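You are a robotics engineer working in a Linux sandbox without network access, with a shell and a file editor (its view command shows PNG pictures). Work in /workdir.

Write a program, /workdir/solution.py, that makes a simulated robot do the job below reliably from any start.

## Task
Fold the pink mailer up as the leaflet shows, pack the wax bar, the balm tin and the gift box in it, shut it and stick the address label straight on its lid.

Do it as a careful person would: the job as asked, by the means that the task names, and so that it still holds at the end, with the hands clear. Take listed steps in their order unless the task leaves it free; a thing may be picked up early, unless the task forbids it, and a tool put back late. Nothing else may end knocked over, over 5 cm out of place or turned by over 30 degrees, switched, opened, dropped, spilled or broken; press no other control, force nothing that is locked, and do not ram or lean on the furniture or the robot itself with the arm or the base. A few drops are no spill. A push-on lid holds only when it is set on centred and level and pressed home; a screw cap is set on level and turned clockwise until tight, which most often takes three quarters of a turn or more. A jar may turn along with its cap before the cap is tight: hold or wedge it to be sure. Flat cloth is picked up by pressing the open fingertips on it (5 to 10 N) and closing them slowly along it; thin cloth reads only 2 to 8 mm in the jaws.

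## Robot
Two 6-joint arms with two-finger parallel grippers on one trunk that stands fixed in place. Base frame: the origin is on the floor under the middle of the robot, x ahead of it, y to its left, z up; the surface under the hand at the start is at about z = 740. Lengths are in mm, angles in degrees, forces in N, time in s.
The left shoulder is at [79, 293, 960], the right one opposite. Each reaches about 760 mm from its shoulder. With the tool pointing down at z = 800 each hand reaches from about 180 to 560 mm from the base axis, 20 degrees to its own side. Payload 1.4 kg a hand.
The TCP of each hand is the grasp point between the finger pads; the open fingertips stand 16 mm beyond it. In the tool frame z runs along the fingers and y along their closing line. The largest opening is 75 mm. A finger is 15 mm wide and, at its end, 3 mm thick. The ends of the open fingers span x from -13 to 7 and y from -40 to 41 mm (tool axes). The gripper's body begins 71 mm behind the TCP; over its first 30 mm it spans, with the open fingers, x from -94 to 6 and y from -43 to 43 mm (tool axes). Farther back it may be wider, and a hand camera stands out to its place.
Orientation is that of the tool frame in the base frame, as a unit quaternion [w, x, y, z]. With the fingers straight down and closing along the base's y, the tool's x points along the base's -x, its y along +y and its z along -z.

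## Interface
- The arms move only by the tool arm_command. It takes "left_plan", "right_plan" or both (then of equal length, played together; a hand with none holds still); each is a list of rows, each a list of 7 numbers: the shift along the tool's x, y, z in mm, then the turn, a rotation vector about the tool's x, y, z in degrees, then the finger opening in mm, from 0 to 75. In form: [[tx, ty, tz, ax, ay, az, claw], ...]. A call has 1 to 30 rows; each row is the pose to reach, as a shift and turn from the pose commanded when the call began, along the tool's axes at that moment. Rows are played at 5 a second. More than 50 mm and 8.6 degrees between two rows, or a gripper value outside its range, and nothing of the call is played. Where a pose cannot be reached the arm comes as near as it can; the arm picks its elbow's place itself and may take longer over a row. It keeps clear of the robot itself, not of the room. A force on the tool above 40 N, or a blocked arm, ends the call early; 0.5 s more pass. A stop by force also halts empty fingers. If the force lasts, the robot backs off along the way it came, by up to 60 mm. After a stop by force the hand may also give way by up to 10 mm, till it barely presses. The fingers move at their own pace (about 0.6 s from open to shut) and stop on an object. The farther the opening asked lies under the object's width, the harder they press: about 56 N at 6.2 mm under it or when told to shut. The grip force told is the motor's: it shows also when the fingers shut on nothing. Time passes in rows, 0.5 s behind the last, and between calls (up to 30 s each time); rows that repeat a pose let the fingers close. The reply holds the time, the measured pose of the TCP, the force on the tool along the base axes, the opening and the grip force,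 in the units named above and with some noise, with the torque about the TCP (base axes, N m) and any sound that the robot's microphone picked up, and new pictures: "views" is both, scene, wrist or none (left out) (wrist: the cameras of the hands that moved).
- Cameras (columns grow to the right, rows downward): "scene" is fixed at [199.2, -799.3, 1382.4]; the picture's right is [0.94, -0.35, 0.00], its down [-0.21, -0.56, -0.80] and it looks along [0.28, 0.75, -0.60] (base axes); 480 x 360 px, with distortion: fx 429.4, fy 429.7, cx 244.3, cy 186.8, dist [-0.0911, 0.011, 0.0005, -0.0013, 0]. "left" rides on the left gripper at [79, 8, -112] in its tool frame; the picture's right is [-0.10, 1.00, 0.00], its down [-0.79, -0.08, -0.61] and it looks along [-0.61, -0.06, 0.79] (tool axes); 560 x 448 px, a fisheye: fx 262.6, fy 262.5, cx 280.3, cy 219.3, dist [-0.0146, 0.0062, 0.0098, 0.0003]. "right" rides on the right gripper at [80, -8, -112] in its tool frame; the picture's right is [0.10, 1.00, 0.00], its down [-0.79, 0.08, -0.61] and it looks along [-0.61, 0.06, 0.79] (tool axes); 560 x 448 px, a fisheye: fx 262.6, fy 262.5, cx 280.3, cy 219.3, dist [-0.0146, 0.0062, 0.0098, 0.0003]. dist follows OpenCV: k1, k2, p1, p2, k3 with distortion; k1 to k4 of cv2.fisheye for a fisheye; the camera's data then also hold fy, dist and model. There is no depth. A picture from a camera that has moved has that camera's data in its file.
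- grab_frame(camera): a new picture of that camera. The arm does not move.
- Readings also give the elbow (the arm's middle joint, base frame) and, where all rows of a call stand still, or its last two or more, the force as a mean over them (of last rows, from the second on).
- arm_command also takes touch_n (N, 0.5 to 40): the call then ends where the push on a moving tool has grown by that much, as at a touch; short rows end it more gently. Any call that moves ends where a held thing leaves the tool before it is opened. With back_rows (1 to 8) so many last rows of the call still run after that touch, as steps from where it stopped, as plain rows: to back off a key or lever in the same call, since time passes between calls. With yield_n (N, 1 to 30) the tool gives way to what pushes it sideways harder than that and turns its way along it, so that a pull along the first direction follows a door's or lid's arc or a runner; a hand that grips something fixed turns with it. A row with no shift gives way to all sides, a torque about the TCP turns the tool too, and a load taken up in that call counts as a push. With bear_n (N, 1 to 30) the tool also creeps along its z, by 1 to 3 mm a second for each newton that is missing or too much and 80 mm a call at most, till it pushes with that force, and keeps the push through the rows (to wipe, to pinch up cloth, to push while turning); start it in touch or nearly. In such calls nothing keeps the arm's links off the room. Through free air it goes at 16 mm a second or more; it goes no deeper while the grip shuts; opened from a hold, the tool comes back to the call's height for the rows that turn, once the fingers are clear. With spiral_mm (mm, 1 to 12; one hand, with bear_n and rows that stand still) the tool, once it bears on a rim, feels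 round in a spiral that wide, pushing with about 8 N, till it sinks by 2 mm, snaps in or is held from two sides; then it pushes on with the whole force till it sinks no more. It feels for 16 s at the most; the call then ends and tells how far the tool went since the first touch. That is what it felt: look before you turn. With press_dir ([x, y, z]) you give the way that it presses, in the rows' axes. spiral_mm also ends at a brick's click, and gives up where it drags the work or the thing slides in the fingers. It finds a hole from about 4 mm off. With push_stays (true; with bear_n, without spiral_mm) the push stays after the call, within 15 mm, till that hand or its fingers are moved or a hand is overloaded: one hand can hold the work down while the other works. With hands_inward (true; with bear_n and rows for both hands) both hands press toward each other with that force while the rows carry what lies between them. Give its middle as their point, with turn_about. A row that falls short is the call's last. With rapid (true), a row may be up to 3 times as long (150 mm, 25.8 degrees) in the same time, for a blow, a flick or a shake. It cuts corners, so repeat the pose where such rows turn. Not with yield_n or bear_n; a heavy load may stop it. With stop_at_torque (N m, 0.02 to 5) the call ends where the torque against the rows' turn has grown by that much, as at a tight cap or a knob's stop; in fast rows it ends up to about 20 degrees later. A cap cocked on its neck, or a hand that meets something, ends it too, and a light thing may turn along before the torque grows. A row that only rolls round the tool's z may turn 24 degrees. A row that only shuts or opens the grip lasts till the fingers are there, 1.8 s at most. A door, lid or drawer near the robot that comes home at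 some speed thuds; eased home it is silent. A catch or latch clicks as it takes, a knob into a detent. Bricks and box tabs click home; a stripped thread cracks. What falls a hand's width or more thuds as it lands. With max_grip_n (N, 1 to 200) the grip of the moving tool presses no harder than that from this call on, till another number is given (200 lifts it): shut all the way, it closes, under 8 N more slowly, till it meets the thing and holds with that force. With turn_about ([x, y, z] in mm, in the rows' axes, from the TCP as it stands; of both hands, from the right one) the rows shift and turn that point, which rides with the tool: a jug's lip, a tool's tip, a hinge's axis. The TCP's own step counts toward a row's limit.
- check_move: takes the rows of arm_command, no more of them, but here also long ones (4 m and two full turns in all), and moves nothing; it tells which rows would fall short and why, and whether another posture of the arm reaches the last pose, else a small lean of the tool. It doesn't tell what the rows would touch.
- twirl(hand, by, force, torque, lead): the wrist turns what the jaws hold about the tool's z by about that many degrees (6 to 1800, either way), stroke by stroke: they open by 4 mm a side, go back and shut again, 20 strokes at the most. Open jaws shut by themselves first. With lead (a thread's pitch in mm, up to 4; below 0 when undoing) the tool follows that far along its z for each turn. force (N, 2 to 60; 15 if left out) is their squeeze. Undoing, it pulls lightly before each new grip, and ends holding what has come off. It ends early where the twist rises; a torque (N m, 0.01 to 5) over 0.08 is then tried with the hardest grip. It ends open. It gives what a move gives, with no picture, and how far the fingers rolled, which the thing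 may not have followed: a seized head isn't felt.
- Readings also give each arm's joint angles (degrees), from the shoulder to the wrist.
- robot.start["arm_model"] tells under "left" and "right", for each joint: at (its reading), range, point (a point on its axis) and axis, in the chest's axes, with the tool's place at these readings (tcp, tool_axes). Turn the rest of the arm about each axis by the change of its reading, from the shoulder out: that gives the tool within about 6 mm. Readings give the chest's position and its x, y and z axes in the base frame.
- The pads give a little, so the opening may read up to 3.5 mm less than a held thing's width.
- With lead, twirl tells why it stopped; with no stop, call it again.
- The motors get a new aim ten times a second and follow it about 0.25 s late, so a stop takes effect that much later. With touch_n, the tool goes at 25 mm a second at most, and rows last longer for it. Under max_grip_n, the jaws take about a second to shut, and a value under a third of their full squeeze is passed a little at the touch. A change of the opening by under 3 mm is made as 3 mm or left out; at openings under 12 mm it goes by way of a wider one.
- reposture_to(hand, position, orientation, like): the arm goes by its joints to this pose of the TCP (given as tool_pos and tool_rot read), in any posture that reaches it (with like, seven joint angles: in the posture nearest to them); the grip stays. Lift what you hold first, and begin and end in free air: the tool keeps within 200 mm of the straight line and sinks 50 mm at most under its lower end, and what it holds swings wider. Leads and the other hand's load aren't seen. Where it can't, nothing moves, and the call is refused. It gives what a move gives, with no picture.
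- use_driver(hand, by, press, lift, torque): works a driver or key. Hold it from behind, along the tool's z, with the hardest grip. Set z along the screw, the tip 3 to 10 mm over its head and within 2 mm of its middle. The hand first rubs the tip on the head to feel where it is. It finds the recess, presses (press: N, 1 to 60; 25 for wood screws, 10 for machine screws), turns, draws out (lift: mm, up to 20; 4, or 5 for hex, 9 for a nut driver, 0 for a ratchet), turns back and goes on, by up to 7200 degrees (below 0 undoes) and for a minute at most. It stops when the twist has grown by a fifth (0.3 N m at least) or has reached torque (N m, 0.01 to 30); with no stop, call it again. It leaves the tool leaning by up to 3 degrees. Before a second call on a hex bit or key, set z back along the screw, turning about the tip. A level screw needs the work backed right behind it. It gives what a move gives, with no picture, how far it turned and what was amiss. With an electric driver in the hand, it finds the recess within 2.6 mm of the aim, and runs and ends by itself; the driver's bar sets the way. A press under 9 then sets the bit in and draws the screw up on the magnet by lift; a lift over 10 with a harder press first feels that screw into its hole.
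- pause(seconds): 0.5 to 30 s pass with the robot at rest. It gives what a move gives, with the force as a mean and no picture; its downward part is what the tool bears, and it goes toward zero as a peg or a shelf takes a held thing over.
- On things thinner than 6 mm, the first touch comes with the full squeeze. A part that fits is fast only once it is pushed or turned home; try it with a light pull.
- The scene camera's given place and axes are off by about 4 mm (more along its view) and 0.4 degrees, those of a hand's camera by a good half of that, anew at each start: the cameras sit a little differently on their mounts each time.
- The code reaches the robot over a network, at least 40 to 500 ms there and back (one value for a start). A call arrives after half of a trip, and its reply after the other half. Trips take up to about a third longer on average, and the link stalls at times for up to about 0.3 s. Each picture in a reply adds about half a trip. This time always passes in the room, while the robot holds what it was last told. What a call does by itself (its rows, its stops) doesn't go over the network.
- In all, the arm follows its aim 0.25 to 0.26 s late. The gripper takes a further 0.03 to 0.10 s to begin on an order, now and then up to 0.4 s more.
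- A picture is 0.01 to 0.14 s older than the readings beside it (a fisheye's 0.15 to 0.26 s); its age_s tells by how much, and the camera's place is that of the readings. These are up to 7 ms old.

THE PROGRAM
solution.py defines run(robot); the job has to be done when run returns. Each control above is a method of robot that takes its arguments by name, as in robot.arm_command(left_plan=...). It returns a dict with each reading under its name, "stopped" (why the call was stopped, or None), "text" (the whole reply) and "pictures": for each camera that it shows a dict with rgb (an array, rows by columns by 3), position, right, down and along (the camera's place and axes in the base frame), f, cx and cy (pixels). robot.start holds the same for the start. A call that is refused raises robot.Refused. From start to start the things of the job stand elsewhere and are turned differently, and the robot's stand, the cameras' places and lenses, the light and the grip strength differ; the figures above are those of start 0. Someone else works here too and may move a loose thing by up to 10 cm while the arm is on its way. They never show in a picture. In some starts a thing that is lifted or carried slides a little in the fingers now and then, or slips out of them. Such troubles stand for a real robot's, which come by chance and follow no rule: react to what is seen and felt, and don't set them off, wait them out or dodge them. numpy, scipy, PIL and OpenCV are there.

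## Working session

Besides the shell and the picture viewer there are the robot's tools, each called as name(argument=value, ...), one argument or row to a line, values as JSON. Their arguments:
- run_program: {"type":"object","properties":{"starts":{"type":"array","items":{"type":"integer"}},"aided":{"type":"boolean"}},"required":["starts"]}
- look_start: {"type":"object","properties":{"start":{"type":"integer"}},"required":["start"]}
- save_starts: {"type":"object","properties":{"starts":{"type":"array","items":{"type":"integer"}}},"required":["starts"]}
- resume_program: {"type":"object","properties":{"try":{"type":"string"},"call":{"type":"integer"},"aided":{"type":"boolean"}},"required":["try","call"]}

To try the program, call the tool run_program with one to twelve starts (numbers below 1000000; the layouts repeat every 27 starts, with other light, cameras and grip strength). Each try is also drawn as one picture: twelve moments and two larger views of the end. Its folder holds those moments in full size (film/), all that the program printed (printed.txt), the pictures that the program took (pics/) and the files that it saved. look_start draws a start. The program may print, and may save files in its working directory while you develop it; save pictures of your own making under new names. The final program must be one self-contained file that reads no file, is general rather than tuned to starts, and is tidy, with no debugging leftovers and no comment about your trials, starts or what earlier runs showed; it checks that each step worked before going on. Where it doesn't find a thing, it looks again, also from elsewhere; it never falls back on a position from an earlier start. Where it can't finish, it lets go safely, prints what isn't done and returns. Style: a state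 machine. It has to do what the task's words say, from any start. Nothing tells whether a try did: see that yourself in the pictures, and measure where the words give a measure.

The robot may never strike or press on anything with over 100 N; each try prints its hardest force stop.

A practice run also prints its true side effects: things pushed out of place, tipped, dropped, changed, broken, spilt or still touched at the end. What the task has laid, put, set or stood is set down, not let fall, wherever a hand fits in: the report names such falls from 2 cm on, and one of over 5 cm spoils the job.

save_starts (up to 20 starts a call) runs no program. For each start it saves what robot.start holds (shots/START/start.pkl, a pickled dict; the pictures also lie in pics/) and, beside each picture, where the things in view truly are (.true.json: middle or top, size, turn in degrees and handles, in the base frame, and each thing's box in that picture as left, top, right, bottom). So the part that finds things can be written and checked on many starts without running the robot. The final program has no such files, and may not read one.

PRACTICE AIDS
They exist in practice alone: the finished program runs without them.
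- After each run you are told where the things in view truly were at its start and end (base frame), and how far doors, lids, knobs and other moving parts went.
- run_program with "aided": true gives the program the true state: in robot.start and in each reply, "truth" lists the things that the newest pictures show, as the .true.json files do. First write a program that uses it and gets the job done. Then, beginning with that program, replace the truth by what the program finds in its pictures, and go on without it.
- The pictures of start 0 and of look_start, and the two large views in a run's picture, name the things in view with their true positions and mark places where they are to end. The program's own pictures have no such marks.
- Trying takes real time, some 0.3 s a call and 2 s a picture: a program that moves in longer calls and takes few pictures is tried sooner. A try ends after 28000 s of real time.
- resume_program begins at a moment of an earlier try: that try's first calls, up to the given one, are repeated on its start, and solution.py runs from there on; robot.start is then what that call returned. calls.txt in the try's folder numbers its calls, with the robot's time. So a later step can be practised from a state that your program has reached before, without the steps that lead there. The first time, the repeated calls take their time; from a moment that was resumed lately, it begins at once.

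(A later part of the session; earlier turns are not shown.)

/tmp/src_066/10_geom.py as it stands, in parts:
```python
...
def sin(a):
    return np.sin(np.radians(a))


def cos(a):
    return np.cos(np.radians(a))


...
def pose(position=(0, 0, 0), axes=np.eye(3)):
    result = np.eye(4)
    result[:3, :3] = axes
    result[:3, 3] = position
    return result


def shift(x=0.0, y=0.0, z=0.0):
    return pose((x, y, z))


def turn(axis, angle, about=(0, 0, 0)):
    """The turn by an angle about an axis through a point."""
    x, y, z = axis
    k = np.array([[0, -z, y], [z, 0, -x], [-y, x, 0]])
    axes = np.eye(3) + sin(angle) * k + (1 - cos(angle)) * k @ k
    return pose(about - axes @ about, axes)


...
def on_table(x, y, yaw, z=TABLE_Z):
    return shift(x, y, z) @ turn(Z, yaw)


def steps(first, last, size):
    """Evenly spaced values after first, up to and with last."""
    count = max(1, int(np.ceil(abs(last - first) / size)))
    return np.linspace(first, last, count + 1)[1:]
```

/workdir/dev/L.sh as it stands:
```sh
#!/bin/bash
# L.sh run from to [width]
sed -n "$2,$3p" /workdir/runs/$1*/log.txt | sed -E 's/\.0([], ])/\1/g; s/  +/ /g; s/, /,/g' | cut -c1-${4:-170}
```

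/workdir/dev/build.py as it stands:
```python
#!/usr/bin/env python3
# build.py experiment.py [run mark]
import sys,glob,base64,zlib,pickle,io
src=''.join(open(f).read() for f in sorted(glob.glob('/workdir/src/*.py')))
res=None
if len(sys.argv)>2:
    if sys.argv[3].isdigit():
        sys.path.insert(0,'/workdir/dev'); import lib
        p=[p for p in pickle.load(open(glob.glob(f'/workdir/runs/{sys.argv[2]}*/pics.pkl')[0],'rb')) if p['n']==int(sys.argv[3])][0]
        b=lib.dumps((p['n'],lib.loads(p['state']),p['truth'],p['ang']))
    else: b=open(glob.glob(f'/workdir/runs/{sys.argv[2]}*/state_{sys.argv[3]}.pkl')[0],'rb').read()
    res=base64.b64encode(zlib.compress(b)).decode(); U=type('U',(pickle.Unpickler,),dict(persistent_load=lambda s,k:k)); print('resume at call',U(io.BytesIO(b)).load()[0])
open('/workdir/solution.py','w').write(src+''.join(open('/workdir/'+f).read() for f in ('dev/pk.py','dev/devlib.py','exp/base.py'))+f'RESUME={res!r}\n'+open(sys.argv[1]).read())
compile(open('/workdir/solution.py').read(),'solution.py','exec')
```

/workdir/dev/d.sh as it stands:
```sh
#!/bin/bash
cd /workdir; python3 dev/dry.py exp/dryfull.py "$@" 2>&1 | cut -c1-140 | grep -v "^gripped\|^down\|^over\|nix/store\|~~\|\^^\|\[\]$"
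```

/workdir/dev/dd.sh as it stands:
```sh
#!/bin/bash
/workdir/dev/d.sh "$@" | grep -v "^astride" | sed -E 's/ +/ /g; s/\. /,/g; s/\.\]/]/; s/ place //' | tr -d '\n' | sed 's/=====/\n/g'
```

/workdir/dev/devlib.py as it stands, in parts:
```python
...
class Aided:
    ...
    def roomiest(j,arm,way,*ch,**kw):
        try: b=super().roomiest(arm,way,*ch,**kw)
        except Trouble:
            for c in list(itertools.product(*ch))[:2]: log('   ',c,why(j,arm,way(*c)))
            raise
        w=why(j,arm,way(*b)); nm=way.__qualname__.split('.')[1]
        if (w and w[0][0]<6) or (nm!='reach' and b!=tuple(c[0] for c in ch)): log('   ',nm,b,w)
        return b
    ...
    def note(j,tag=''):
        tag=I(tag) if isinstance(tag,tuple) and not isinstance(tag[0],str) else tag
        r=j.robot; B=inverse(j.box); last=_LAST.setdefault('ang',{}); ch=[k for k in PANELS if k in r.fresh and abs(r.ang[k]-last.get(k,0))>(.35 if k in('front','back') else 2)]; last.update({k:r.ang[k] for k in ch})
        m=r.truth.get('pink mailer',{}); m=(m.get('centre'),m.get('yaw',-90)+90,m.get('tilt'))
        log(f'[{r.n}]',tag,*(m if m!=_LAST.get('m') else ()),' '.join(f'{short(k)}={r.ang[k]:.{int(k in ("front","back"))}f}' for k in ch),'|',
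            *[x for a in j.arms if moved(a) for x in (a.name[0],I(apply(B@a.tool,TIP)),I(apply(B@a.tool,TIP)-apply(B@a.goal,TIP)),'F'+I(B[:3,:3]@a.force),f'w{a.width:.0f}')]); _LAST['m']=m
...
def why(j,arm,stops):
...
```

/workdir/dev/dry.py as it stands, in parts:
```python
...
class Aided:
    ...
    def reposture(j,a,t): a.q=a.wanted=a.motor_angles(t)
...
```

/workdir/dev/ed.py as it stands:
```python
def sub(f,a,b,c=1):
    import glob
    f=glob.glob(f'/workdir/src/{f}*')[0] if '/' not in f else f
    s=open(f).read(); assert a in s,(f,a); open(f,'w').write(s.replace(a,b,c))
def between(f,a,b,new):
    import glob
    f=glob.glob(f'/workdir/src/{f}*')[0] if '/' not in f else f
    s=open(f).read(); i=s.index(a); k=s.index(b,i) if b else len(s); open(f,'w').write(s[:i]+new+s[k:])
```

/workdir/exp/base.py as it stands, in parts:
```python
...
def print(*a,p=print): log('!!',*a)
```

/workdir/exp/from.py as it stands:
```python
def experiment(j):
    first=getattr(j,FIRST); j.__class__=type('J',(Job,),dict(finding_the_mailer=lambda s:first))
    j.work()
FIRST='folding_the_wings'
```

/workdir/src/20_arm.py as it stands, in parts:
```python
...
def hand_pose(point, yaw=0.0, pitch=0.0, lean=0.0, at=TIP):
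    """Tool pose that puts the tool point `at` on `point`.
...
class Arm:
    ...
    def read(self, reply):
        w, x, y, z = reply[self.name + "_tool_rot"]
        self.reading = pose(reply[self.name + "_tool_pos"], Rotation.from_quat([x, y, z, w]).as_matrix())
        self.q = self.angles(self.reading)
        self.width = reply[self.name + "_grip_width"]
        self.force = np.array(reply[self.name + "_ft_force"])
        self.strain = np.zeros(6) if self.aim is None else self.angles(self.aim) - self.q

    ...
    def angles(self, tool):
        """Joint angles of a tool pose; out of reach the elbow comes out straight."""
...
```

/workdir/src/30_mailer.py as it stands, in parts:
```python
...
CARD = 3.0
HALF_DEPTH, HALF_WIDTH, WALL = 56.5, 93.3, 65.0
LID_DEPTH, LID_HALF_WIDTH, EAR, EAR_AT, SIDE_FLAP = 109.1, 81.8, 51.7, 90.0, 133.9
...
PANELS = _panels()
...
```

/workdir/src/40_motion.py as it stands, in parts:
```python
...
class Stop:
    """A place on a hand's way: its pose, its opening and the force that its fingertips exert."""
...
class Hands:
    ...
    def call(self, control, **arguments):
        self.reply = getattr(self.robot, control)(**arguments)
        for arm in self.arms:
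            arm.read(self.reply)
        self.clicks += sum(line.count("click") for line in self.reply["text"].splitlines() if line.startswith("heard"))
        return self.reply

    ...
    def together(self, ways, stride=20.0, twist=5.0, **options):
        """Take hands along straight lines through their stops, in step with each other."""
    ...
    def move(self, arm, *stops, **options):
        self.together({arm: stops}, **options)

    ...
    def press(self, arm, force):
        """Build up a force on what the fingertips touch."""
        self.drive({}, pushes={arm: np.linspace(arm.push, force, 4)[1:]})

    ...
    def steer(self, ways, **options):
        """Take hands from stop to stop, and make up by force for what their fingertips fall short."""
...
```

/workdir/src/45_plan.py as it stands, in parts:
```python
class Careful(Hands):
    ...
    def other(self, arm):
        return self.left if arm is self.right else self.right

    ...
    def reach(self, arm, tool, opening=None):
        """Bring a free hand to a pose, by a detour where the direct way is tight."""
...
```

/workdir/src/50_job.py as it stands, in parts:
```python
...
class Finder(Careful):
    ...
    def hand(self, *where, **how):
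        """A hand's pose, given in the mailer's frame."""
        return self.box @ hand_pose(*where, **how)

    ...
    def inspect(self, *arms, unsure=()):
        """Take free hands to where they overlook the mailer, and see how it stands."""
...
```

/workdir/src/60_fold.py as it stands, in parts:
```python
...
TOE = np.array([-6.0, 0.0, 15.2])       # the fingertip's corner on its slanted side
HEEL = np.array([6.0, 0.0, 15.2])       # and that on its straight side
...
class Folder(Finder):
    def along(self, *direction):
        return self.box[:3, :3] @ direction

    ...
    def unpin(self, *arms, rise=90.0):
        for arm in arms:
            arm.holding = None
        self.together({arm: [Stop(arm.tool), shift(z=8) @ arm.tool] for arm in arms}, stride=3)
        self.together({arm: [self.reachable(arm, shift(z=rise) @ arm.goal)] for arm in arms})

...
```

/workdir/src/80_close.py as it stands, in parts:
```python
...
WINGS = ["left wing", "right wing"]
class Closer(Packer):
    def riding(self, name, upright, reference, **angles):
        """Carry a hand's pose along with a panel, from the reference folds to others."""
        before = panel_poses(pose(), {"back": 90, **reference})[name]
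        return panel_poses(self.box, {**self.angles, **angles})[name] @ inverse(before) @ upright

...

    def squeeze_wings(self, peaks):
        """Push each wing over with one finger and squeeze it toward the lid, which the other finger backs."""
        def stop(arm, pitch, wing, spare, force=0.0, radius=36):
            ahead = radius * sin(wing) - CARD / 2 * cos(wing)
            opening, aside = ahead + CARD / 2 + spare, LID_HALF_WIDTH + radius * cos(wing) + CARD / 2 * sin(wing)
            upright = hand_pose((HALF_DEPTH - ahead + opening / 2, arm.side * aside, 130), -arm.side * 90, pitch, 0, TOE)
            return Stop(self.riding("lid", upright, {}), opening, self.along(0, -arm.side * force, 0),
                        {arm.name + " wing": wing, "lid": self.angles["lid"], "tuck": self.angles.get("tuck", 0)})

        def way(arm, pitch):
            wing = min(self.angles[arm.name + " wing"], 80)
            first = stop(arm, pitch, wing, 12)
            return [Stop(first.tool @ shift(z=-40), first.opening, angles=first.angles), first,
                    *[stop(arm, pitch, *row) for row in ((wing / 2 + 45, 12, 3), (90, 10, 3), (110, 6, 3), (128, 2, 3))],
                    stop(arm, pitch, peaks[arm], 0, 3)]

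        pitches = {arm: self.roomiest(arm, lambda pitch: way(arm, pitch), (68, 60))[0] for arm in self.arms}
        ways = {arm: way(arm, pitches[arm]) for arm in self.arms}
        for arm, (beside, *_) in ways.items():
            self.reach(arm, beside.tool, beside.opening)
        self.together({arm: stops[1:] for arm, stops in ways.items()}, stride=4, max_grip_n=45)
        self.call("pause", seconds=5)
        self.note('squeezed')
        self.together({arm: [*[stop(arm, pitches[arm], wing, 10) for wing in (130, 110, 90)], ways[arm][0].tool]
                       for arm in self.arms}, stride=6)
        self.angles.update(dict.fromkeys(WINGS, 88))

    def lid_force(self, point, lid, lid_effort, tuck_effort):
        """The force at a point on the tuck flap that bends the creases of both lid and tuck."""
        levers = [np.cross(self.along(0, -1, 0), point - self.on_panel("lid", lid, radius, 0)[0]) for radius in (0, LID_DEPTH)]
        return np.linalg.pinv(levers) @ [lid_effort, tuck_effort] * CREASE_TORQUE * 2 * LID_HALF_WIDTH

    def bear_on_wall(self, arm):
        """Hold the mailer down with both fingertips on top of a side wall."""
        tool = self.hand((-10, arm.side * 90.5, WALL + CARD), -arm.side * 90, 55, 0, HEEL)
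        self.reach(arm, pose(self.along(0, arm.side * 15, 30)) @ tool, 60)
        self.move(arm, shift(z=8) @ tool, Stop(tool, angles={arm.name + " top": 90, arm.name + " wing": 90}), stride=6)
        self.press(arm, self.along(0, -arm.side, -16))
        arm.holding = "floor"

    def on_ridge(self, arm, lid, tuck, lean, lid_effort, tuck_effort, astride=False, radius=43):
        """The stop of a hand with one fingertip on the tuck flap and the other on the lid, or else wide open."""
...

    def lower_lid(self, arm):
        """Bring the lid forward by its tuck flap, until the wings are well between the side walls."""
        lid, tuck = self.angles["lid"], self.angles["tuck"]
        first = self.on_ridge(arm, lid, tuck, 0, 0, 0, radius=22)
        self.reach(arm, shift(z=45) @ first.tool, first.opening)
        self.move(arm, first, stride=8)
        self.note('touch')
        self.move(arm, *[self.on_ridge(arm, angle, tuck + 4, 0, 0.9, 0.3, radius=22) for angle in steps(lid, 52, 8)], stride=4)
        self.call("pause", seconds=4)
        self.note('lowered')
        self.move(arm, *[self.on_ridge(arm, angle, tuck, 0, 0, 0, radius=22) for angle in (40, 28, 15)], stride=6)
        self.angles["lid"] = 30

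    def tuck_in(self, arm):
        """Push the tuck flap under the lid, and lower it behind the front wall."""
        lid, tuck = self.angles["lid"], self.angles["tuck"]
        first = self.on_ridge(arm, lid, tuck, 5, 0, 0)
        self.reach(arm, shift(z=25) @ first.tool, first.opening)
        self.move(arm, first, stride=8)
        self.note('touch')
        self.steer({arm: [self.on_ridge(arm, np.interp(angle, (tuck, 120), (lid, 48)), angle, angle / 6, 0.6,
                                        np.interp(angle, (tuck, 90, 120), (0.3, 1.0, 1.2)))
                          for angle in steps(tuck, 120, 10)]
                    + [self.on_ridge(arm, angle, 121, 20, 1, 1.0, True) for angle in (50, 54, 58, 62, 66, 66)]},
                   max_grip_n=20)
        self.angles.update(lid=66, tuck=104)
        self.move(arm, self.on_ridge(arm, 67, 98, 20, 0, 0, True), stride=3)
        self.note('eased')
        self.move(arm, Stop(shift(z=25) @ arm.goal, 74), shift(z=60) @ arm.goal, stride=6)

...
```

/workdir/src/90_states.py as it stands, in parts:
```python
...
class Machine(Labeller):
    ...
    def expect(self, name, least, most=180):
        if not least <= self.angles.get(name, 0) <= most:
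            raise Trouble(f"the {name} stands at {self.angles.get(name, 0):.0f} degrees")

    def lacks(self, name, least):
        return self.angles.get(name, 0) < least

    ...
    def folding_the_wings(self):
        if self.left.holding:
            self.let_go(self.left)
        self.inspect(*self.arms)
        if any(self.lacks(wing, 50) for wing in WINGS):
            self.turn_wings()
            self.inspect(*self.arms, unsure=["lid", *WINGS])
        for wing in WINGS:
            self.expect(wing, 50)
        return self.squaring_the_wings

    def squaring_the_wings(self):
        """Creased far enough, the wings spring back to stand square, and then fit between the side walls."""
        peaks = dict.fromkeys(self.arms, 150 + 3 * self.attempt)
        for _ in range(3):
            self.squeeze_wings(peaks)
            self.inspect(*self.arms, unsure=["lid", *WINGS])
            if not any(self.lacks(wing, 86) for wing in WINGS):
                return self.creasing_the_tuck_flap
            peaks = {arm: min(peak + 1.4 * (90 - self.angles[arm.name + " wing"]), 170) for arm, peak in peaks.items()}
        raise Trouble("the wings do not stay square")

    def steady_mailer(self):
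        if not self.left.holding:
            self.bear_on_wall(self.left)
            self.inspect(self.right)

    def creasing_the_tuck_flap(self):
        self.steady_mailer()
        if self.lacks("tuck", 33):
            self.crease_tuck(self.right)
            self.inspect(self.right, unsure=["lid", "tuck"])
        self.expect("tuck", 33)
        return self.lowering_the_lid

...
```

```bash
cd /workdir && sed -n 1,62p src/60_fold.py; sed -n 22,32p src/30_mailer.py; cat > exp/d1.py <<'E'
class Job(Aided,Machine): pass
def experiment(j):
  arm=j.right
  for x,y in ((435,-5),(400,-5)):
    for slant in (20,30,40,50,60):
        j.box=on_table(x,y,0); j.angles={k:90 for k in PANELS if k not in('floor','lid','tuck')}; j.angles.update({'lid':-8})
        def stop(angle, askew, opening,lid):
            upright = hand_pose((HALF_DEPTH, arm.side * 35, 205), -arm.side * 90, slant)
            upright = turn(-Y, askew, (HALF_DEPTH, 0, 222)) @ upright
            return Stop(j.riding("tuck", upright, {}, tuck=angle,lid=lid), opening, angles={"tuck": angle,'lid':lid})
        j.reposture(j.left,j.hand((-10, 90.5, WALL + CARD), -90, 55, 0, HEEL)); j.left.opening=60
        print(x,y,slant,[[t[:3] for t in why(j,arm,[stop(*r)])[:1]] for r in ((0,42,46,-8),(85,0,0,-8),(45,0,0,25),(35,0,0,52),(45,0,0,52))])
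E
python3 dev/dry.py exp/d1.py 0 | tr -d "'" | sed 's/, /,/g'
```

```text
# ---------------------------------------------------------------- folding

TOE = np.array([-6.0, 0.0, 15.2])       # the fingertip's corner on its slanted side
HEEL = np.array([6.0, 0.0, 15.2])       # and that on its straight side
PALM = np.array([6.0, 0.0, -71.0])      # the edge of the hand's body between the fingers
CREASE_TORQUE = 1.2                     # N mm for each mm of a crease that is being folded
ROLLING = np.transpose([                # a side wall's roll; the finger's radius and lean, the opening, the effort
    (10, 48, 45, 10, 1), (25, 48, 45, 60, 1), (45, 48, 40, 72, 1), (70, 47, 33, 74, 1),
    (95, 46, 22, 66, 1), (120, 46, 10, 53, 1), (142, 47, 2, 42, 0.6)])


def springs_back_to(angle):
    return 0.56 * max(angle - 12.5, 0)


class Flap:
    """A flat flap, and how a finger raises it: one corner of its tip lifts the edge, the other slips in under it.

    A row holds the flap's angle, the finger's distance from the crease, the hand's twist, pitch and lean,
    the share of the force that acts along the flap, and the opening.
    """

    def __init__(self, name, across, yaw, length, force, *rows):
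        self.name, self.across, self.yaw, self.length, self.force = name, across, yaw, length, force
        self.finger = np.sign(np.cross(Z, PANELS[name][2]) @ turn(Z, yaw)[:3, 1])
        self.table = 0.0        # the height at which the finger has felt the table
        lift = atan2(7.5, length)
        self.landing = (0, length + 8, -8, 0, 6, 0, 60)
        self.lifting = [(0.7 * lift, length, -8, 25, 6, 1, 60), (lift, length, -8, 35, 35, 1, 60),
                        (lift, length, 8, 35, 35, 0.9, 60)]
        self.rows = rows


def front_wall(arm):
    return Flap("front", arm.side * 45, -arm.side * 90, WALL, 7.5,
                (20, 65, 8, 38, 38, 0.9, 60), (35, 62, 4, 40, 38, 0.6, 60), (50, 58, 0, 42, 35, 0.3, 60),
                (70, 52, 0, 45, 25, 0, 30), *[(angle, 50, 0, 45, 10, 0, 20) for angle in (90, 110, 125, 140)])


def back_ear(arm):
    return Flap(arm.name + " back ear", 82, 0, EAR, 5.5,
                (22, 51.5, 8, 35, 38, 0.65, 60), (38, 49, 4, 35, 38, 0.45, 60), (55, 44, 0, 35, 32, 0.15, 60),
                (75, 38, 0, 25, 20, 0, 30), *[(angle, 36, 0, 20, 10, 0, 20) for angle in (95, 115, 135)])


def side_wall(arm):
    return Flap(arm.name + " outer", 0, 0, SIDE_FLAP, 4.2,
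                (11, 133, 8, 35, 42, 0.8, 60), (19, 127, 4, 30, 55, 0.4, 60), (28, 115, 0, 25, 65, 0, 50),
                (40, 100, 0, 25, 65, 0, 50), (55, 96, 0, 25, 58, 0, 50),
                *[(angle, 96, 0, 25, 50, 0, 60) for angle in (70, 85, 96)])


def finished_wall(arm):
    return {f"{arm.name} {part}": 90 for part in ("outer", "top", "inner", "front ear", "back ear")}


class Folder(Finder):

    def along(self, *direction):
        return self.box[:3, :3] @ direction

                  whole([(-111, 2.5), (-114, 8), (-rim, 10.5), (-rim, EAR_AT), (-HALF_DEPTH, EAR_AT)])),
        "back": ("floor", (HALF_DEPTH, 0), -Y, whole([(HALF_DEPTH, EAR_AT), (rim, EAR_AT)])),
        "lid": ("back", (rim, 0), -Y, whole([(rim, LID_HALF_WIDTH), (lip, LID_HALF_WIDTH)])),
        "tuck": ("lid", (lip, 0), -Y, whole([(lip, 77.4), (270, 77.1), (279, 74.3), (286, 67), (289, 58)])),
    }
    ear = [(58.8, EAR_AT), (59.1, 137.9), (62.6, 141.7), (102.9, 141.7), (117.1, 117), (119.3, EAR_AT)]
    wing = [(123.6, LID_HALF_WIDTH), (124.8, 89), (128.8, 100), (137.3, 112.3), (150.3, 124.6),
            (169.8, 137.5), (204.1, 137.5), (223.7, LID_HALF_WIDTH)]
    for side, name in SIDES.items():
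        for part, parent, outline in [
            ("front ear", "front", [(-x, y) for x, y in ear[::-1]]),
===== 0
435 -5 20 [[],[],[],[(-53,joint,3)],[(-121,joint,3)]]
435 -5 30 [[],[],[],[(-77,joint,3)],[(-135,joint,3)]]
435 -5 40 [[],[],[],[(-96,joint,3)],[(-147,joint,3)]]
435 -5 50 [[],[],[],[(-108,joint,3)],[(-152,joint,3)]]
435 -5 60 [[],[],[],[(-109,joint,3)],[(-148,joint,3)]]
400 -5 20 [[],[],[],[(-60,joint,3)],[(-136,joint,3)]]
400 -5 30 [[],[],[],[(-89,joint,3)],[(-152,joint,3)]]
400 -5 40 [[],[],[],[(-116,joint,3)],[(-168,joint,3)]]
400 -5 50 [[],[],[],[(-134,joint,3)],[(-178,joint,3)]]
400 -5 60 [[],[],[],[(-140,joint,3)],[(-177,joint,3)]]
```

```bash
cd /workdir && python3 - <<'E'
exec(open('dev/ed.py').read())
between('80','    def squeeze_wings(self','    def lid_force','''    def squeeze_wings(self, peaks):
        """Push each wing over with one finger and squeeze it toward the lid, which the other finger backs."""
        def stop(arm, wing, spare, force=0.0, radius=41):
            ahead = radius * sin(wing) - CARD / 2 * cos(wing)
            opening, aside = ahead + CARD / 2 + spare, LID_HALF_WIDTH + radius * cos(wing) + CARD / 2 * sin(wing)
            upright = hand_pose((HALF_DEPTH - ahead + opening / 2, arm.side * aside, 134), -arm.side * 90, 68, 0, TOE)
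            return Stop(self.riding("lid", upright, {}), opening, self.along(0, -arm.side * force * sin(wing), 0),
                        {arm.name + " wing": wing, "lid": self.angles["lid"]})

        firsts = {arm: min(self.angles[arm.name + " wing"], 80) for arm in self.arms}
        for arm, wing in firsts.items():
            self.reach(arm, stop(arm, wing, 12).tool @ shift(z=-40), stop(arm, wing, 12).opening)
        self.together({arm: [stop(arm, wing, 12), stop(arm, 90, 6, 2.5)] for arm, wing in firsts.items()}, stride=4)
        self.steer({arm: [stop(arm, *row, 4) for row in ((105, 3), (120, 1), (133, 0), (peak - 6, 0), (peak, 0), (peak, 0))]
                    for arm, peak in peaks.items()}, max_grip_n=45)
        self.call("pause", seconds=4)
        self.note('squeezed')
        self.together({arm: [*[stop(arm, wing, 10) for wing in (130, 110, 90)], stop(arm, 80, 12).tool @ shift(z=-40)]
                       for arm in self.arms}, stride=6)
        self.angles.update(dict.fromkeys(WINGS, 88))

''')
between('80','    def lower_lid(self','    def tuck_in','''    def lower_lid(self, arm):
        """Bring the lid forward by its tuck flap, until the wings are well between the side walls."""
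        lid, tuck = self.angles["lid"], self.angles["tuck"]
        first = self.on_ridge(arm, lid, tuck, 18, 0, 0, radius=22)
        self.reach(arm, shift(z=45) @ first.tool, first.opening)
        self.move(arm, first, stride=8)
        self.note('touch')
        self.move(arm, *[self.on_ridge(arm, angle, tuck + 4, 18 - angle / 4, 0.9, 0.3, radius=22) for angle in steps(lid, 52, 8)],
                  stride=4)
        self.call("pause", seconds=4)
        self.note('lowered')
        self.move(arm, *[self.on_ridge(arm, angle, tuck, 5, 0, 0, radius=22) for angle in (40, 28, 15)], stride=6)
        self.angles["lid"] = 30

''')
sub('90','150 + 3 * self.attempt','148 + 3 * self.attempt')
E
sed -i "s/^FIRST=.*/FIRST='squaring_the_wings'/" exp/from.py; python3 dev/build.py exp/from.py 081 squaring_the_wings; dev/dd.sh 0 | tail -c 300
```

```text
resume at call 385
eeder', 0)][420,14,0,-17,18] SLIDE heaved 41[420,-10,0,18,18] heaved 88 heaved 89squared card -1 plate/left top/l/0squared card -1 plate/right top/r/0[420,-10,0,18,18] crease_tuck (20,) [(11, 'joint', 3, 7)] reach (60, 60, 80) [(3, 'joint', 2, 10), (4, 'tip 1', 'o finger -1', 0), (9, 'joint', 5, 0)]
```

resume_program(
  try="081_start0",
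  call=385,
  aided=true,
)

```text
start 0: the program ran to its end; ended at 1085 s after 57 calls; force stops 0; side effects: order tray was pushed out of place; picture: runs/082_start0/film.png
truly, at the start (base frame, mm): pink mailer middle [362.0, -96.0, 741.0], turned -73.0 degrees; wax bar middle [435.0, 245.0, 753.0], turned -79.0 degrees; pink mailer inside top [366.0, -95.0, 743.0], turned -73.0 degrees; balm tin middle [350.0, 224.0, 753.0], turned -68.0 degrees; gift box middle [521.0, 266.0, 753.0], turned -72.0 degrees; address label middle [431.0, -420.0, 815.0], turned -54.0 degrees; pink mailer left inner wall middle [303.0, 92.0, 741.0], turned to 0.0 degrees (shut 90.0, open 0.0); order tray middle [435.0, 245.0, 744.0], turned -76.0 degrees; pink mailer left wall top middle [313.0, 58.0, 741.0], turned to 0.0 degrees (shut 90.0, open 0.0); pink mailer front wall middle [277.0, -123.0, 741.0], turned to 0.0 degrees (shut 90.0, open 0.0); pink mailer left back ear middle [411.0, 40.0, 741.0], turned to 0.0 degrees (shut 90.0, open 0.0); pink mailer left outer wall middle [324.0, 24.0, 741.0], turned to -0.0 degrees (shut 90.0, open 0.0); pink mailer right front ear middle [313.0, -232.0, 741.0], turned to -0.0 degrees (shut 90.0, open 0.0); pink mailer right outer wall middle [400.0, -216.0, 741.0], turned to -0.0 degrees (shut 90.0, open 0.0); pink mailer left lid wing middle [499.0, 58.0, 741.0], turned to 0.0 degrees (shut 90.0, open 0.0); pink mailer right wall top middle [410.0, -251.0, 741.0], turned to 0.0 degrees (shut 90.0, open 0.0)
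truly, at the end (base frame, mm): pink mailer middle [395.0, 214.0, 747.0], turned -50.0 degrees; wax bar middle [384.0, 200.0, 757.0], turned 41.0 degrees; pink mailer inside top [398.0, 217.0, 749.0], turned -50.0 degrees; balm tin middle [342.0, 232.0, 760.0], turned -85.0 degrees; gift box middle [419.0, 158.0, 755.0], turned -140.0 degrees; address label middle [431.0, -420.0, 815.0], turned -54.0 degrees; pink mailer right lid wing middle [481.0, 168.0, 867.0], turned to 82.1 degrees (shut 90.0, open 0.0); pink mailer left lid wing middle [375.0, 294.0, 874.0], turned to 96.7 degrees (shut 90.0, open 0.0); pink mailer left wall top middle [338.0, 280.0, 816.0], turned to 88.7 degrees (shut 90.0, open 0.0); pink mailer right wall top middle [454.0, 142.0, 808.0], turned to 89.5 degrees (shut 90.0, open 0.0); pink mailer left outer wall middle [335.0, 284.0, 784.0], turned to 89.6 degrees (shut 90.0, open 0.0); pink mailer left inner wall middle [340.0, 279.0, 784.0], turned to 90.7 degrees (shut 90.0, open 0.0); pink mailer right outer wall middle [456.0, 141.0, 775.0], turned to 89.6 degrees (shut 90.0, open 0.0); pink mailer right inner wall middle [451.0, 146.0, 776.0], turned to 89.8 degrees (shut 90.0, open 0.0); pink mailer tuck flap middle [452.0, 250.0, 951.0], turned to 1.2 degrees (shut 90.0, open 0.0); pink mailer lid middle [444.0, 248.0, 868.0], turned to -7.0 degrees (shut 90.0, open 0.0)
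truly, parts that move: pink mailer left inner wall turns from 90 (shut) to 0 (open) degrees: 0 at the start, 0 to 90.7 on the way, 90.7 at the end; pink mailer left wall top turns from 90 (shut) to 0 (open) degrees: 0 at the start, 0 to 88.7 on the way, 88.7 at the end; pink mailer front wall turns from 90 (shut) to 0 (open) degrees: 0 at the start, 0 to 89.5 on the way, 89.5 at the end; pink mailer left back ear turns from 90 (shut) to 0 (open) degrees: 0 at the start, 0 to 0 on the way, 0 at the end; pink mailer left outer wall turns from 90 (shut) to 0 (open) degrees: -0 at the start, -0 to 89.6 on the way, 89.6 at the end; pink mailer right front ear turns from 90 (shut) to 0 (open) degrees: -0 at the start, -0 to 89.5 on the way, 89.5 at the end; pink mailer right outer wall turns from 90 (shut) to 0 (open) degrees: -0 at the start, -0 to 89.6 on the way, 89.6 at the end; pink mailer left lid wing turns from 90 (shut) to 0 (open) degrees: 0 at the start, -2.3 to 161.9 on the way, 96.7 at the end
```

```bash
cd /workdir && dev/L.sh 082 1 200 200
```

```text
== mark squaring_the_wings 385 t 922.8
[389] ('steer',[-0,-3.9,0],[0,3.9,0]) [436,3,741] 0 0 back=90.6 lid=-3 LW=120 LT=89 LI=91 RBE=90 RW=106 RO=90 RT=90 RI=90 | l (37,66,136) (-3,-9,7) F(2,1,-1) w45 r (37,-67,134) (-3,8,5) F(2,-2,0) w44
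[390] ('steer',[0,-1.7,-0.2],[0.1,1.8,-0.1]) [436,4,741] -1 0 LW=129 RW=114 | l (41,62,132) (0,-3,3) F(0,1,1) w39 r (39,-62,130) (-2,3,1) F(1,-2,0) w38
[391] ('steer',[0,-0.7,-0.5],[0.2,0.7,-0.1]) [438,5,741] 0 0 LW=139 RW=122 | l (46,59,128) (2,2,-1) F(-2,2,1) w33 r (46,-58,128) (3,-1,-1) F(-2,-2,0) w32
[392] ('steer',[-0.1,-0.6,-0.4],[-0.2,0.1,0.2]) [438,6,741] 1 0 LW=148 RW=125 | l (47,55,127) (2,2,-2) F(-2,1,0) w27 r (47,-57,127) (1,-4,-2) F(-2,-2,0) w30
[393] ('steer',[-0.3,-0.5,-0.3],[-0.1,0.8,0.1]) [439,8,741] 0 0 LW=154 RW=133 | l (50,53,126) (3,2,-2) F(-2,2,1) w24 r (50,-54,126) (2,-4,-3) F(-1,-3,0) w24
[394] ('steer',[-0.6,-0.7,-0],[-0.2,1.5,0.2]) [438,11,742] 1 0 LW=156 | l (49,51,126) (1,1,-2) F(0,1,0) w24 r (49,-51,127) (2,0,-2) F(-1,-2,0) w24
[395] squeezed [437,12,742] 1 0 |
[400] seen (411,75,8) [-11.9 -8.7 -6.9] sh0.89 front=90/90 back=90/90 LFE=90 LBE=90 LW=86/92 LO=90/90 LT=90/89 LI=90/91 RFE=90 RBE=90 RW=39/79 RO=90 RT=90/90 RI=90
[404] seen (420,84,15) [-3.7 -0.4 -0.8] sh0.97 LW=87/92 RW=64/79
[408] ('steer',[1,-3.7,0],[-1,3.7,0]) [429,102,746] 17 4 LW=129 LO=90 RW=92 | l (32,67,136) (-4,-8,8) F(1,0,0) w44 r (35,-67,133) (-1,8,5) F(3,-3,0) w45
[409] ('steer',[0.8,-1.5,-0.6],[-0.8,2,-0.2]) [424,111,748] 16 4 LW=141 | l (36,62,129) (-1,-3,1) F(1,1,1) w38 r (36,-62,130) (-1,3,2) F(3,-3,-1) w39
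[410] ('steer',[0.4,-0.2,-0.4],[-0.4,1.2,-0.3]) [424,112,746] 16 4 LW=149 | l (39,58,126) (0,1,-2) F(-2,1,1) w32 r (40,-59,124) (1,-1,-4) F(-1,-2,0) w33
[411] ('steer',[0.2,0.4,-0.1],[-0.2,-0.7,0.1]) [419,114,743] 14 1 LW=158 RW=104 | l (46,57,123) (3,7,-5) F(-1,3,0) w25 r (51,-55,123) (3,-10,-6) F(-4,-3,0) w15
[412] ('steer',[0.3,-0.6,0.1],[-0.3,0.3,0.2]) [420,115,744] 15 2 LW=162 RW=112 | l (49,55,125) (4,6,-3) F(-1,4,2) w22 r (55,-54,122) (4,-10,-6) F(-3,-4,1) w11
[413] ('steer',[0.6,-2.3,-0.1],[-0.8,1.6,0.5]) [419,116,745] 16 2 RW=117 | l (49,52,127) (4,4,-1) F(-2,5,1) w22 r (56,-54,123) (5,-10,-6) F(1,-4,0) w11
[414] squeezed [420,117,746] 16 3 |
[419] seen (361,167,14) [-16.9 -8.1 -7. ] sh0.81 LW=107/96 RW=3/79
[423] seen (390,175,24) [ 1. -2.8 0.7] sh0.97 LW=98/96 RW=76/79
 reach (0,0,0) [(-2,'joint',6,13)]
[427] ('steer',[1.6,-3.5,0],[-1.6,3.5,0]) [390,200,747] 34 3 LW=133 RW=105 | l (35,69,134) (-3,-6,6) F(1,1,0) w43 r (33,-62,135) (-5,13,7) F(4,-2,0) w44
[428] ('steer',[1.1,-1.8,-0.5],[-0.7,1.4,-0.2]) LW=142 RW=101 | l (38,61,133) (-1,-3,5) F(1,2,0) w38 r (35,-61,132) (-4,4,4) F(1,-1,0) w41
[429] ('steer',[0.9,-0.9,-1.2],[0.1,0.9,-0.6]) [389,201,747] 35 3 LW=151 | l (41,57,129) (0,0,1) F(0,1,1) w32 r (44,-61,122) (4,-4,-7) F(-2,-2,0) w33
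[430] ('steer',[0.8,-0.8,-1.3],[0.2,-1.1,0.2]) RW=118 | l (42,57,128) (0,1,-1) F(0,1,3) w32 r (52,-57,123) (2,-11,-5) F(-4,-2,0) w16
[431] ('steer',[0.8,-0.7,-1.3],[0.1,0.3,0.1]) [389,200,747] 36 3 LW=154 RW=135 | l (44,55,127) (1,2,-1) F(-1,2,2) w29 r (51,-46,126) (-1,-2,-3) F(0,-2,1) w10
[432] ('steer',[0.9,-1.2,-1.3],[0.1,0.8,0.2]) | l (45,55,126) (2,2,-2) F(0,2,0) w29 r (51,-46,127) (-1,-2,-2) F(-2,-1,0) w10
[433] squeezed [389,199,747] 36 3 RW=138 |
[438] seen (392,207,40) [ 0.3 -4.2 0.5] sh0.97 lid=-3/-7 RW=81/82
[442] seen (398,205,39) [ 3.8 -9.5 -0.3] sh0.98 
!! Trouble while squaring the wings: the wings do not stay square.
!! Not done: squaring the wings,and the steps after it.
== mark None 442 t 1084.8
== mark end 442 t 1084.8
real 344.4 cpu 44.63 pics 12
```

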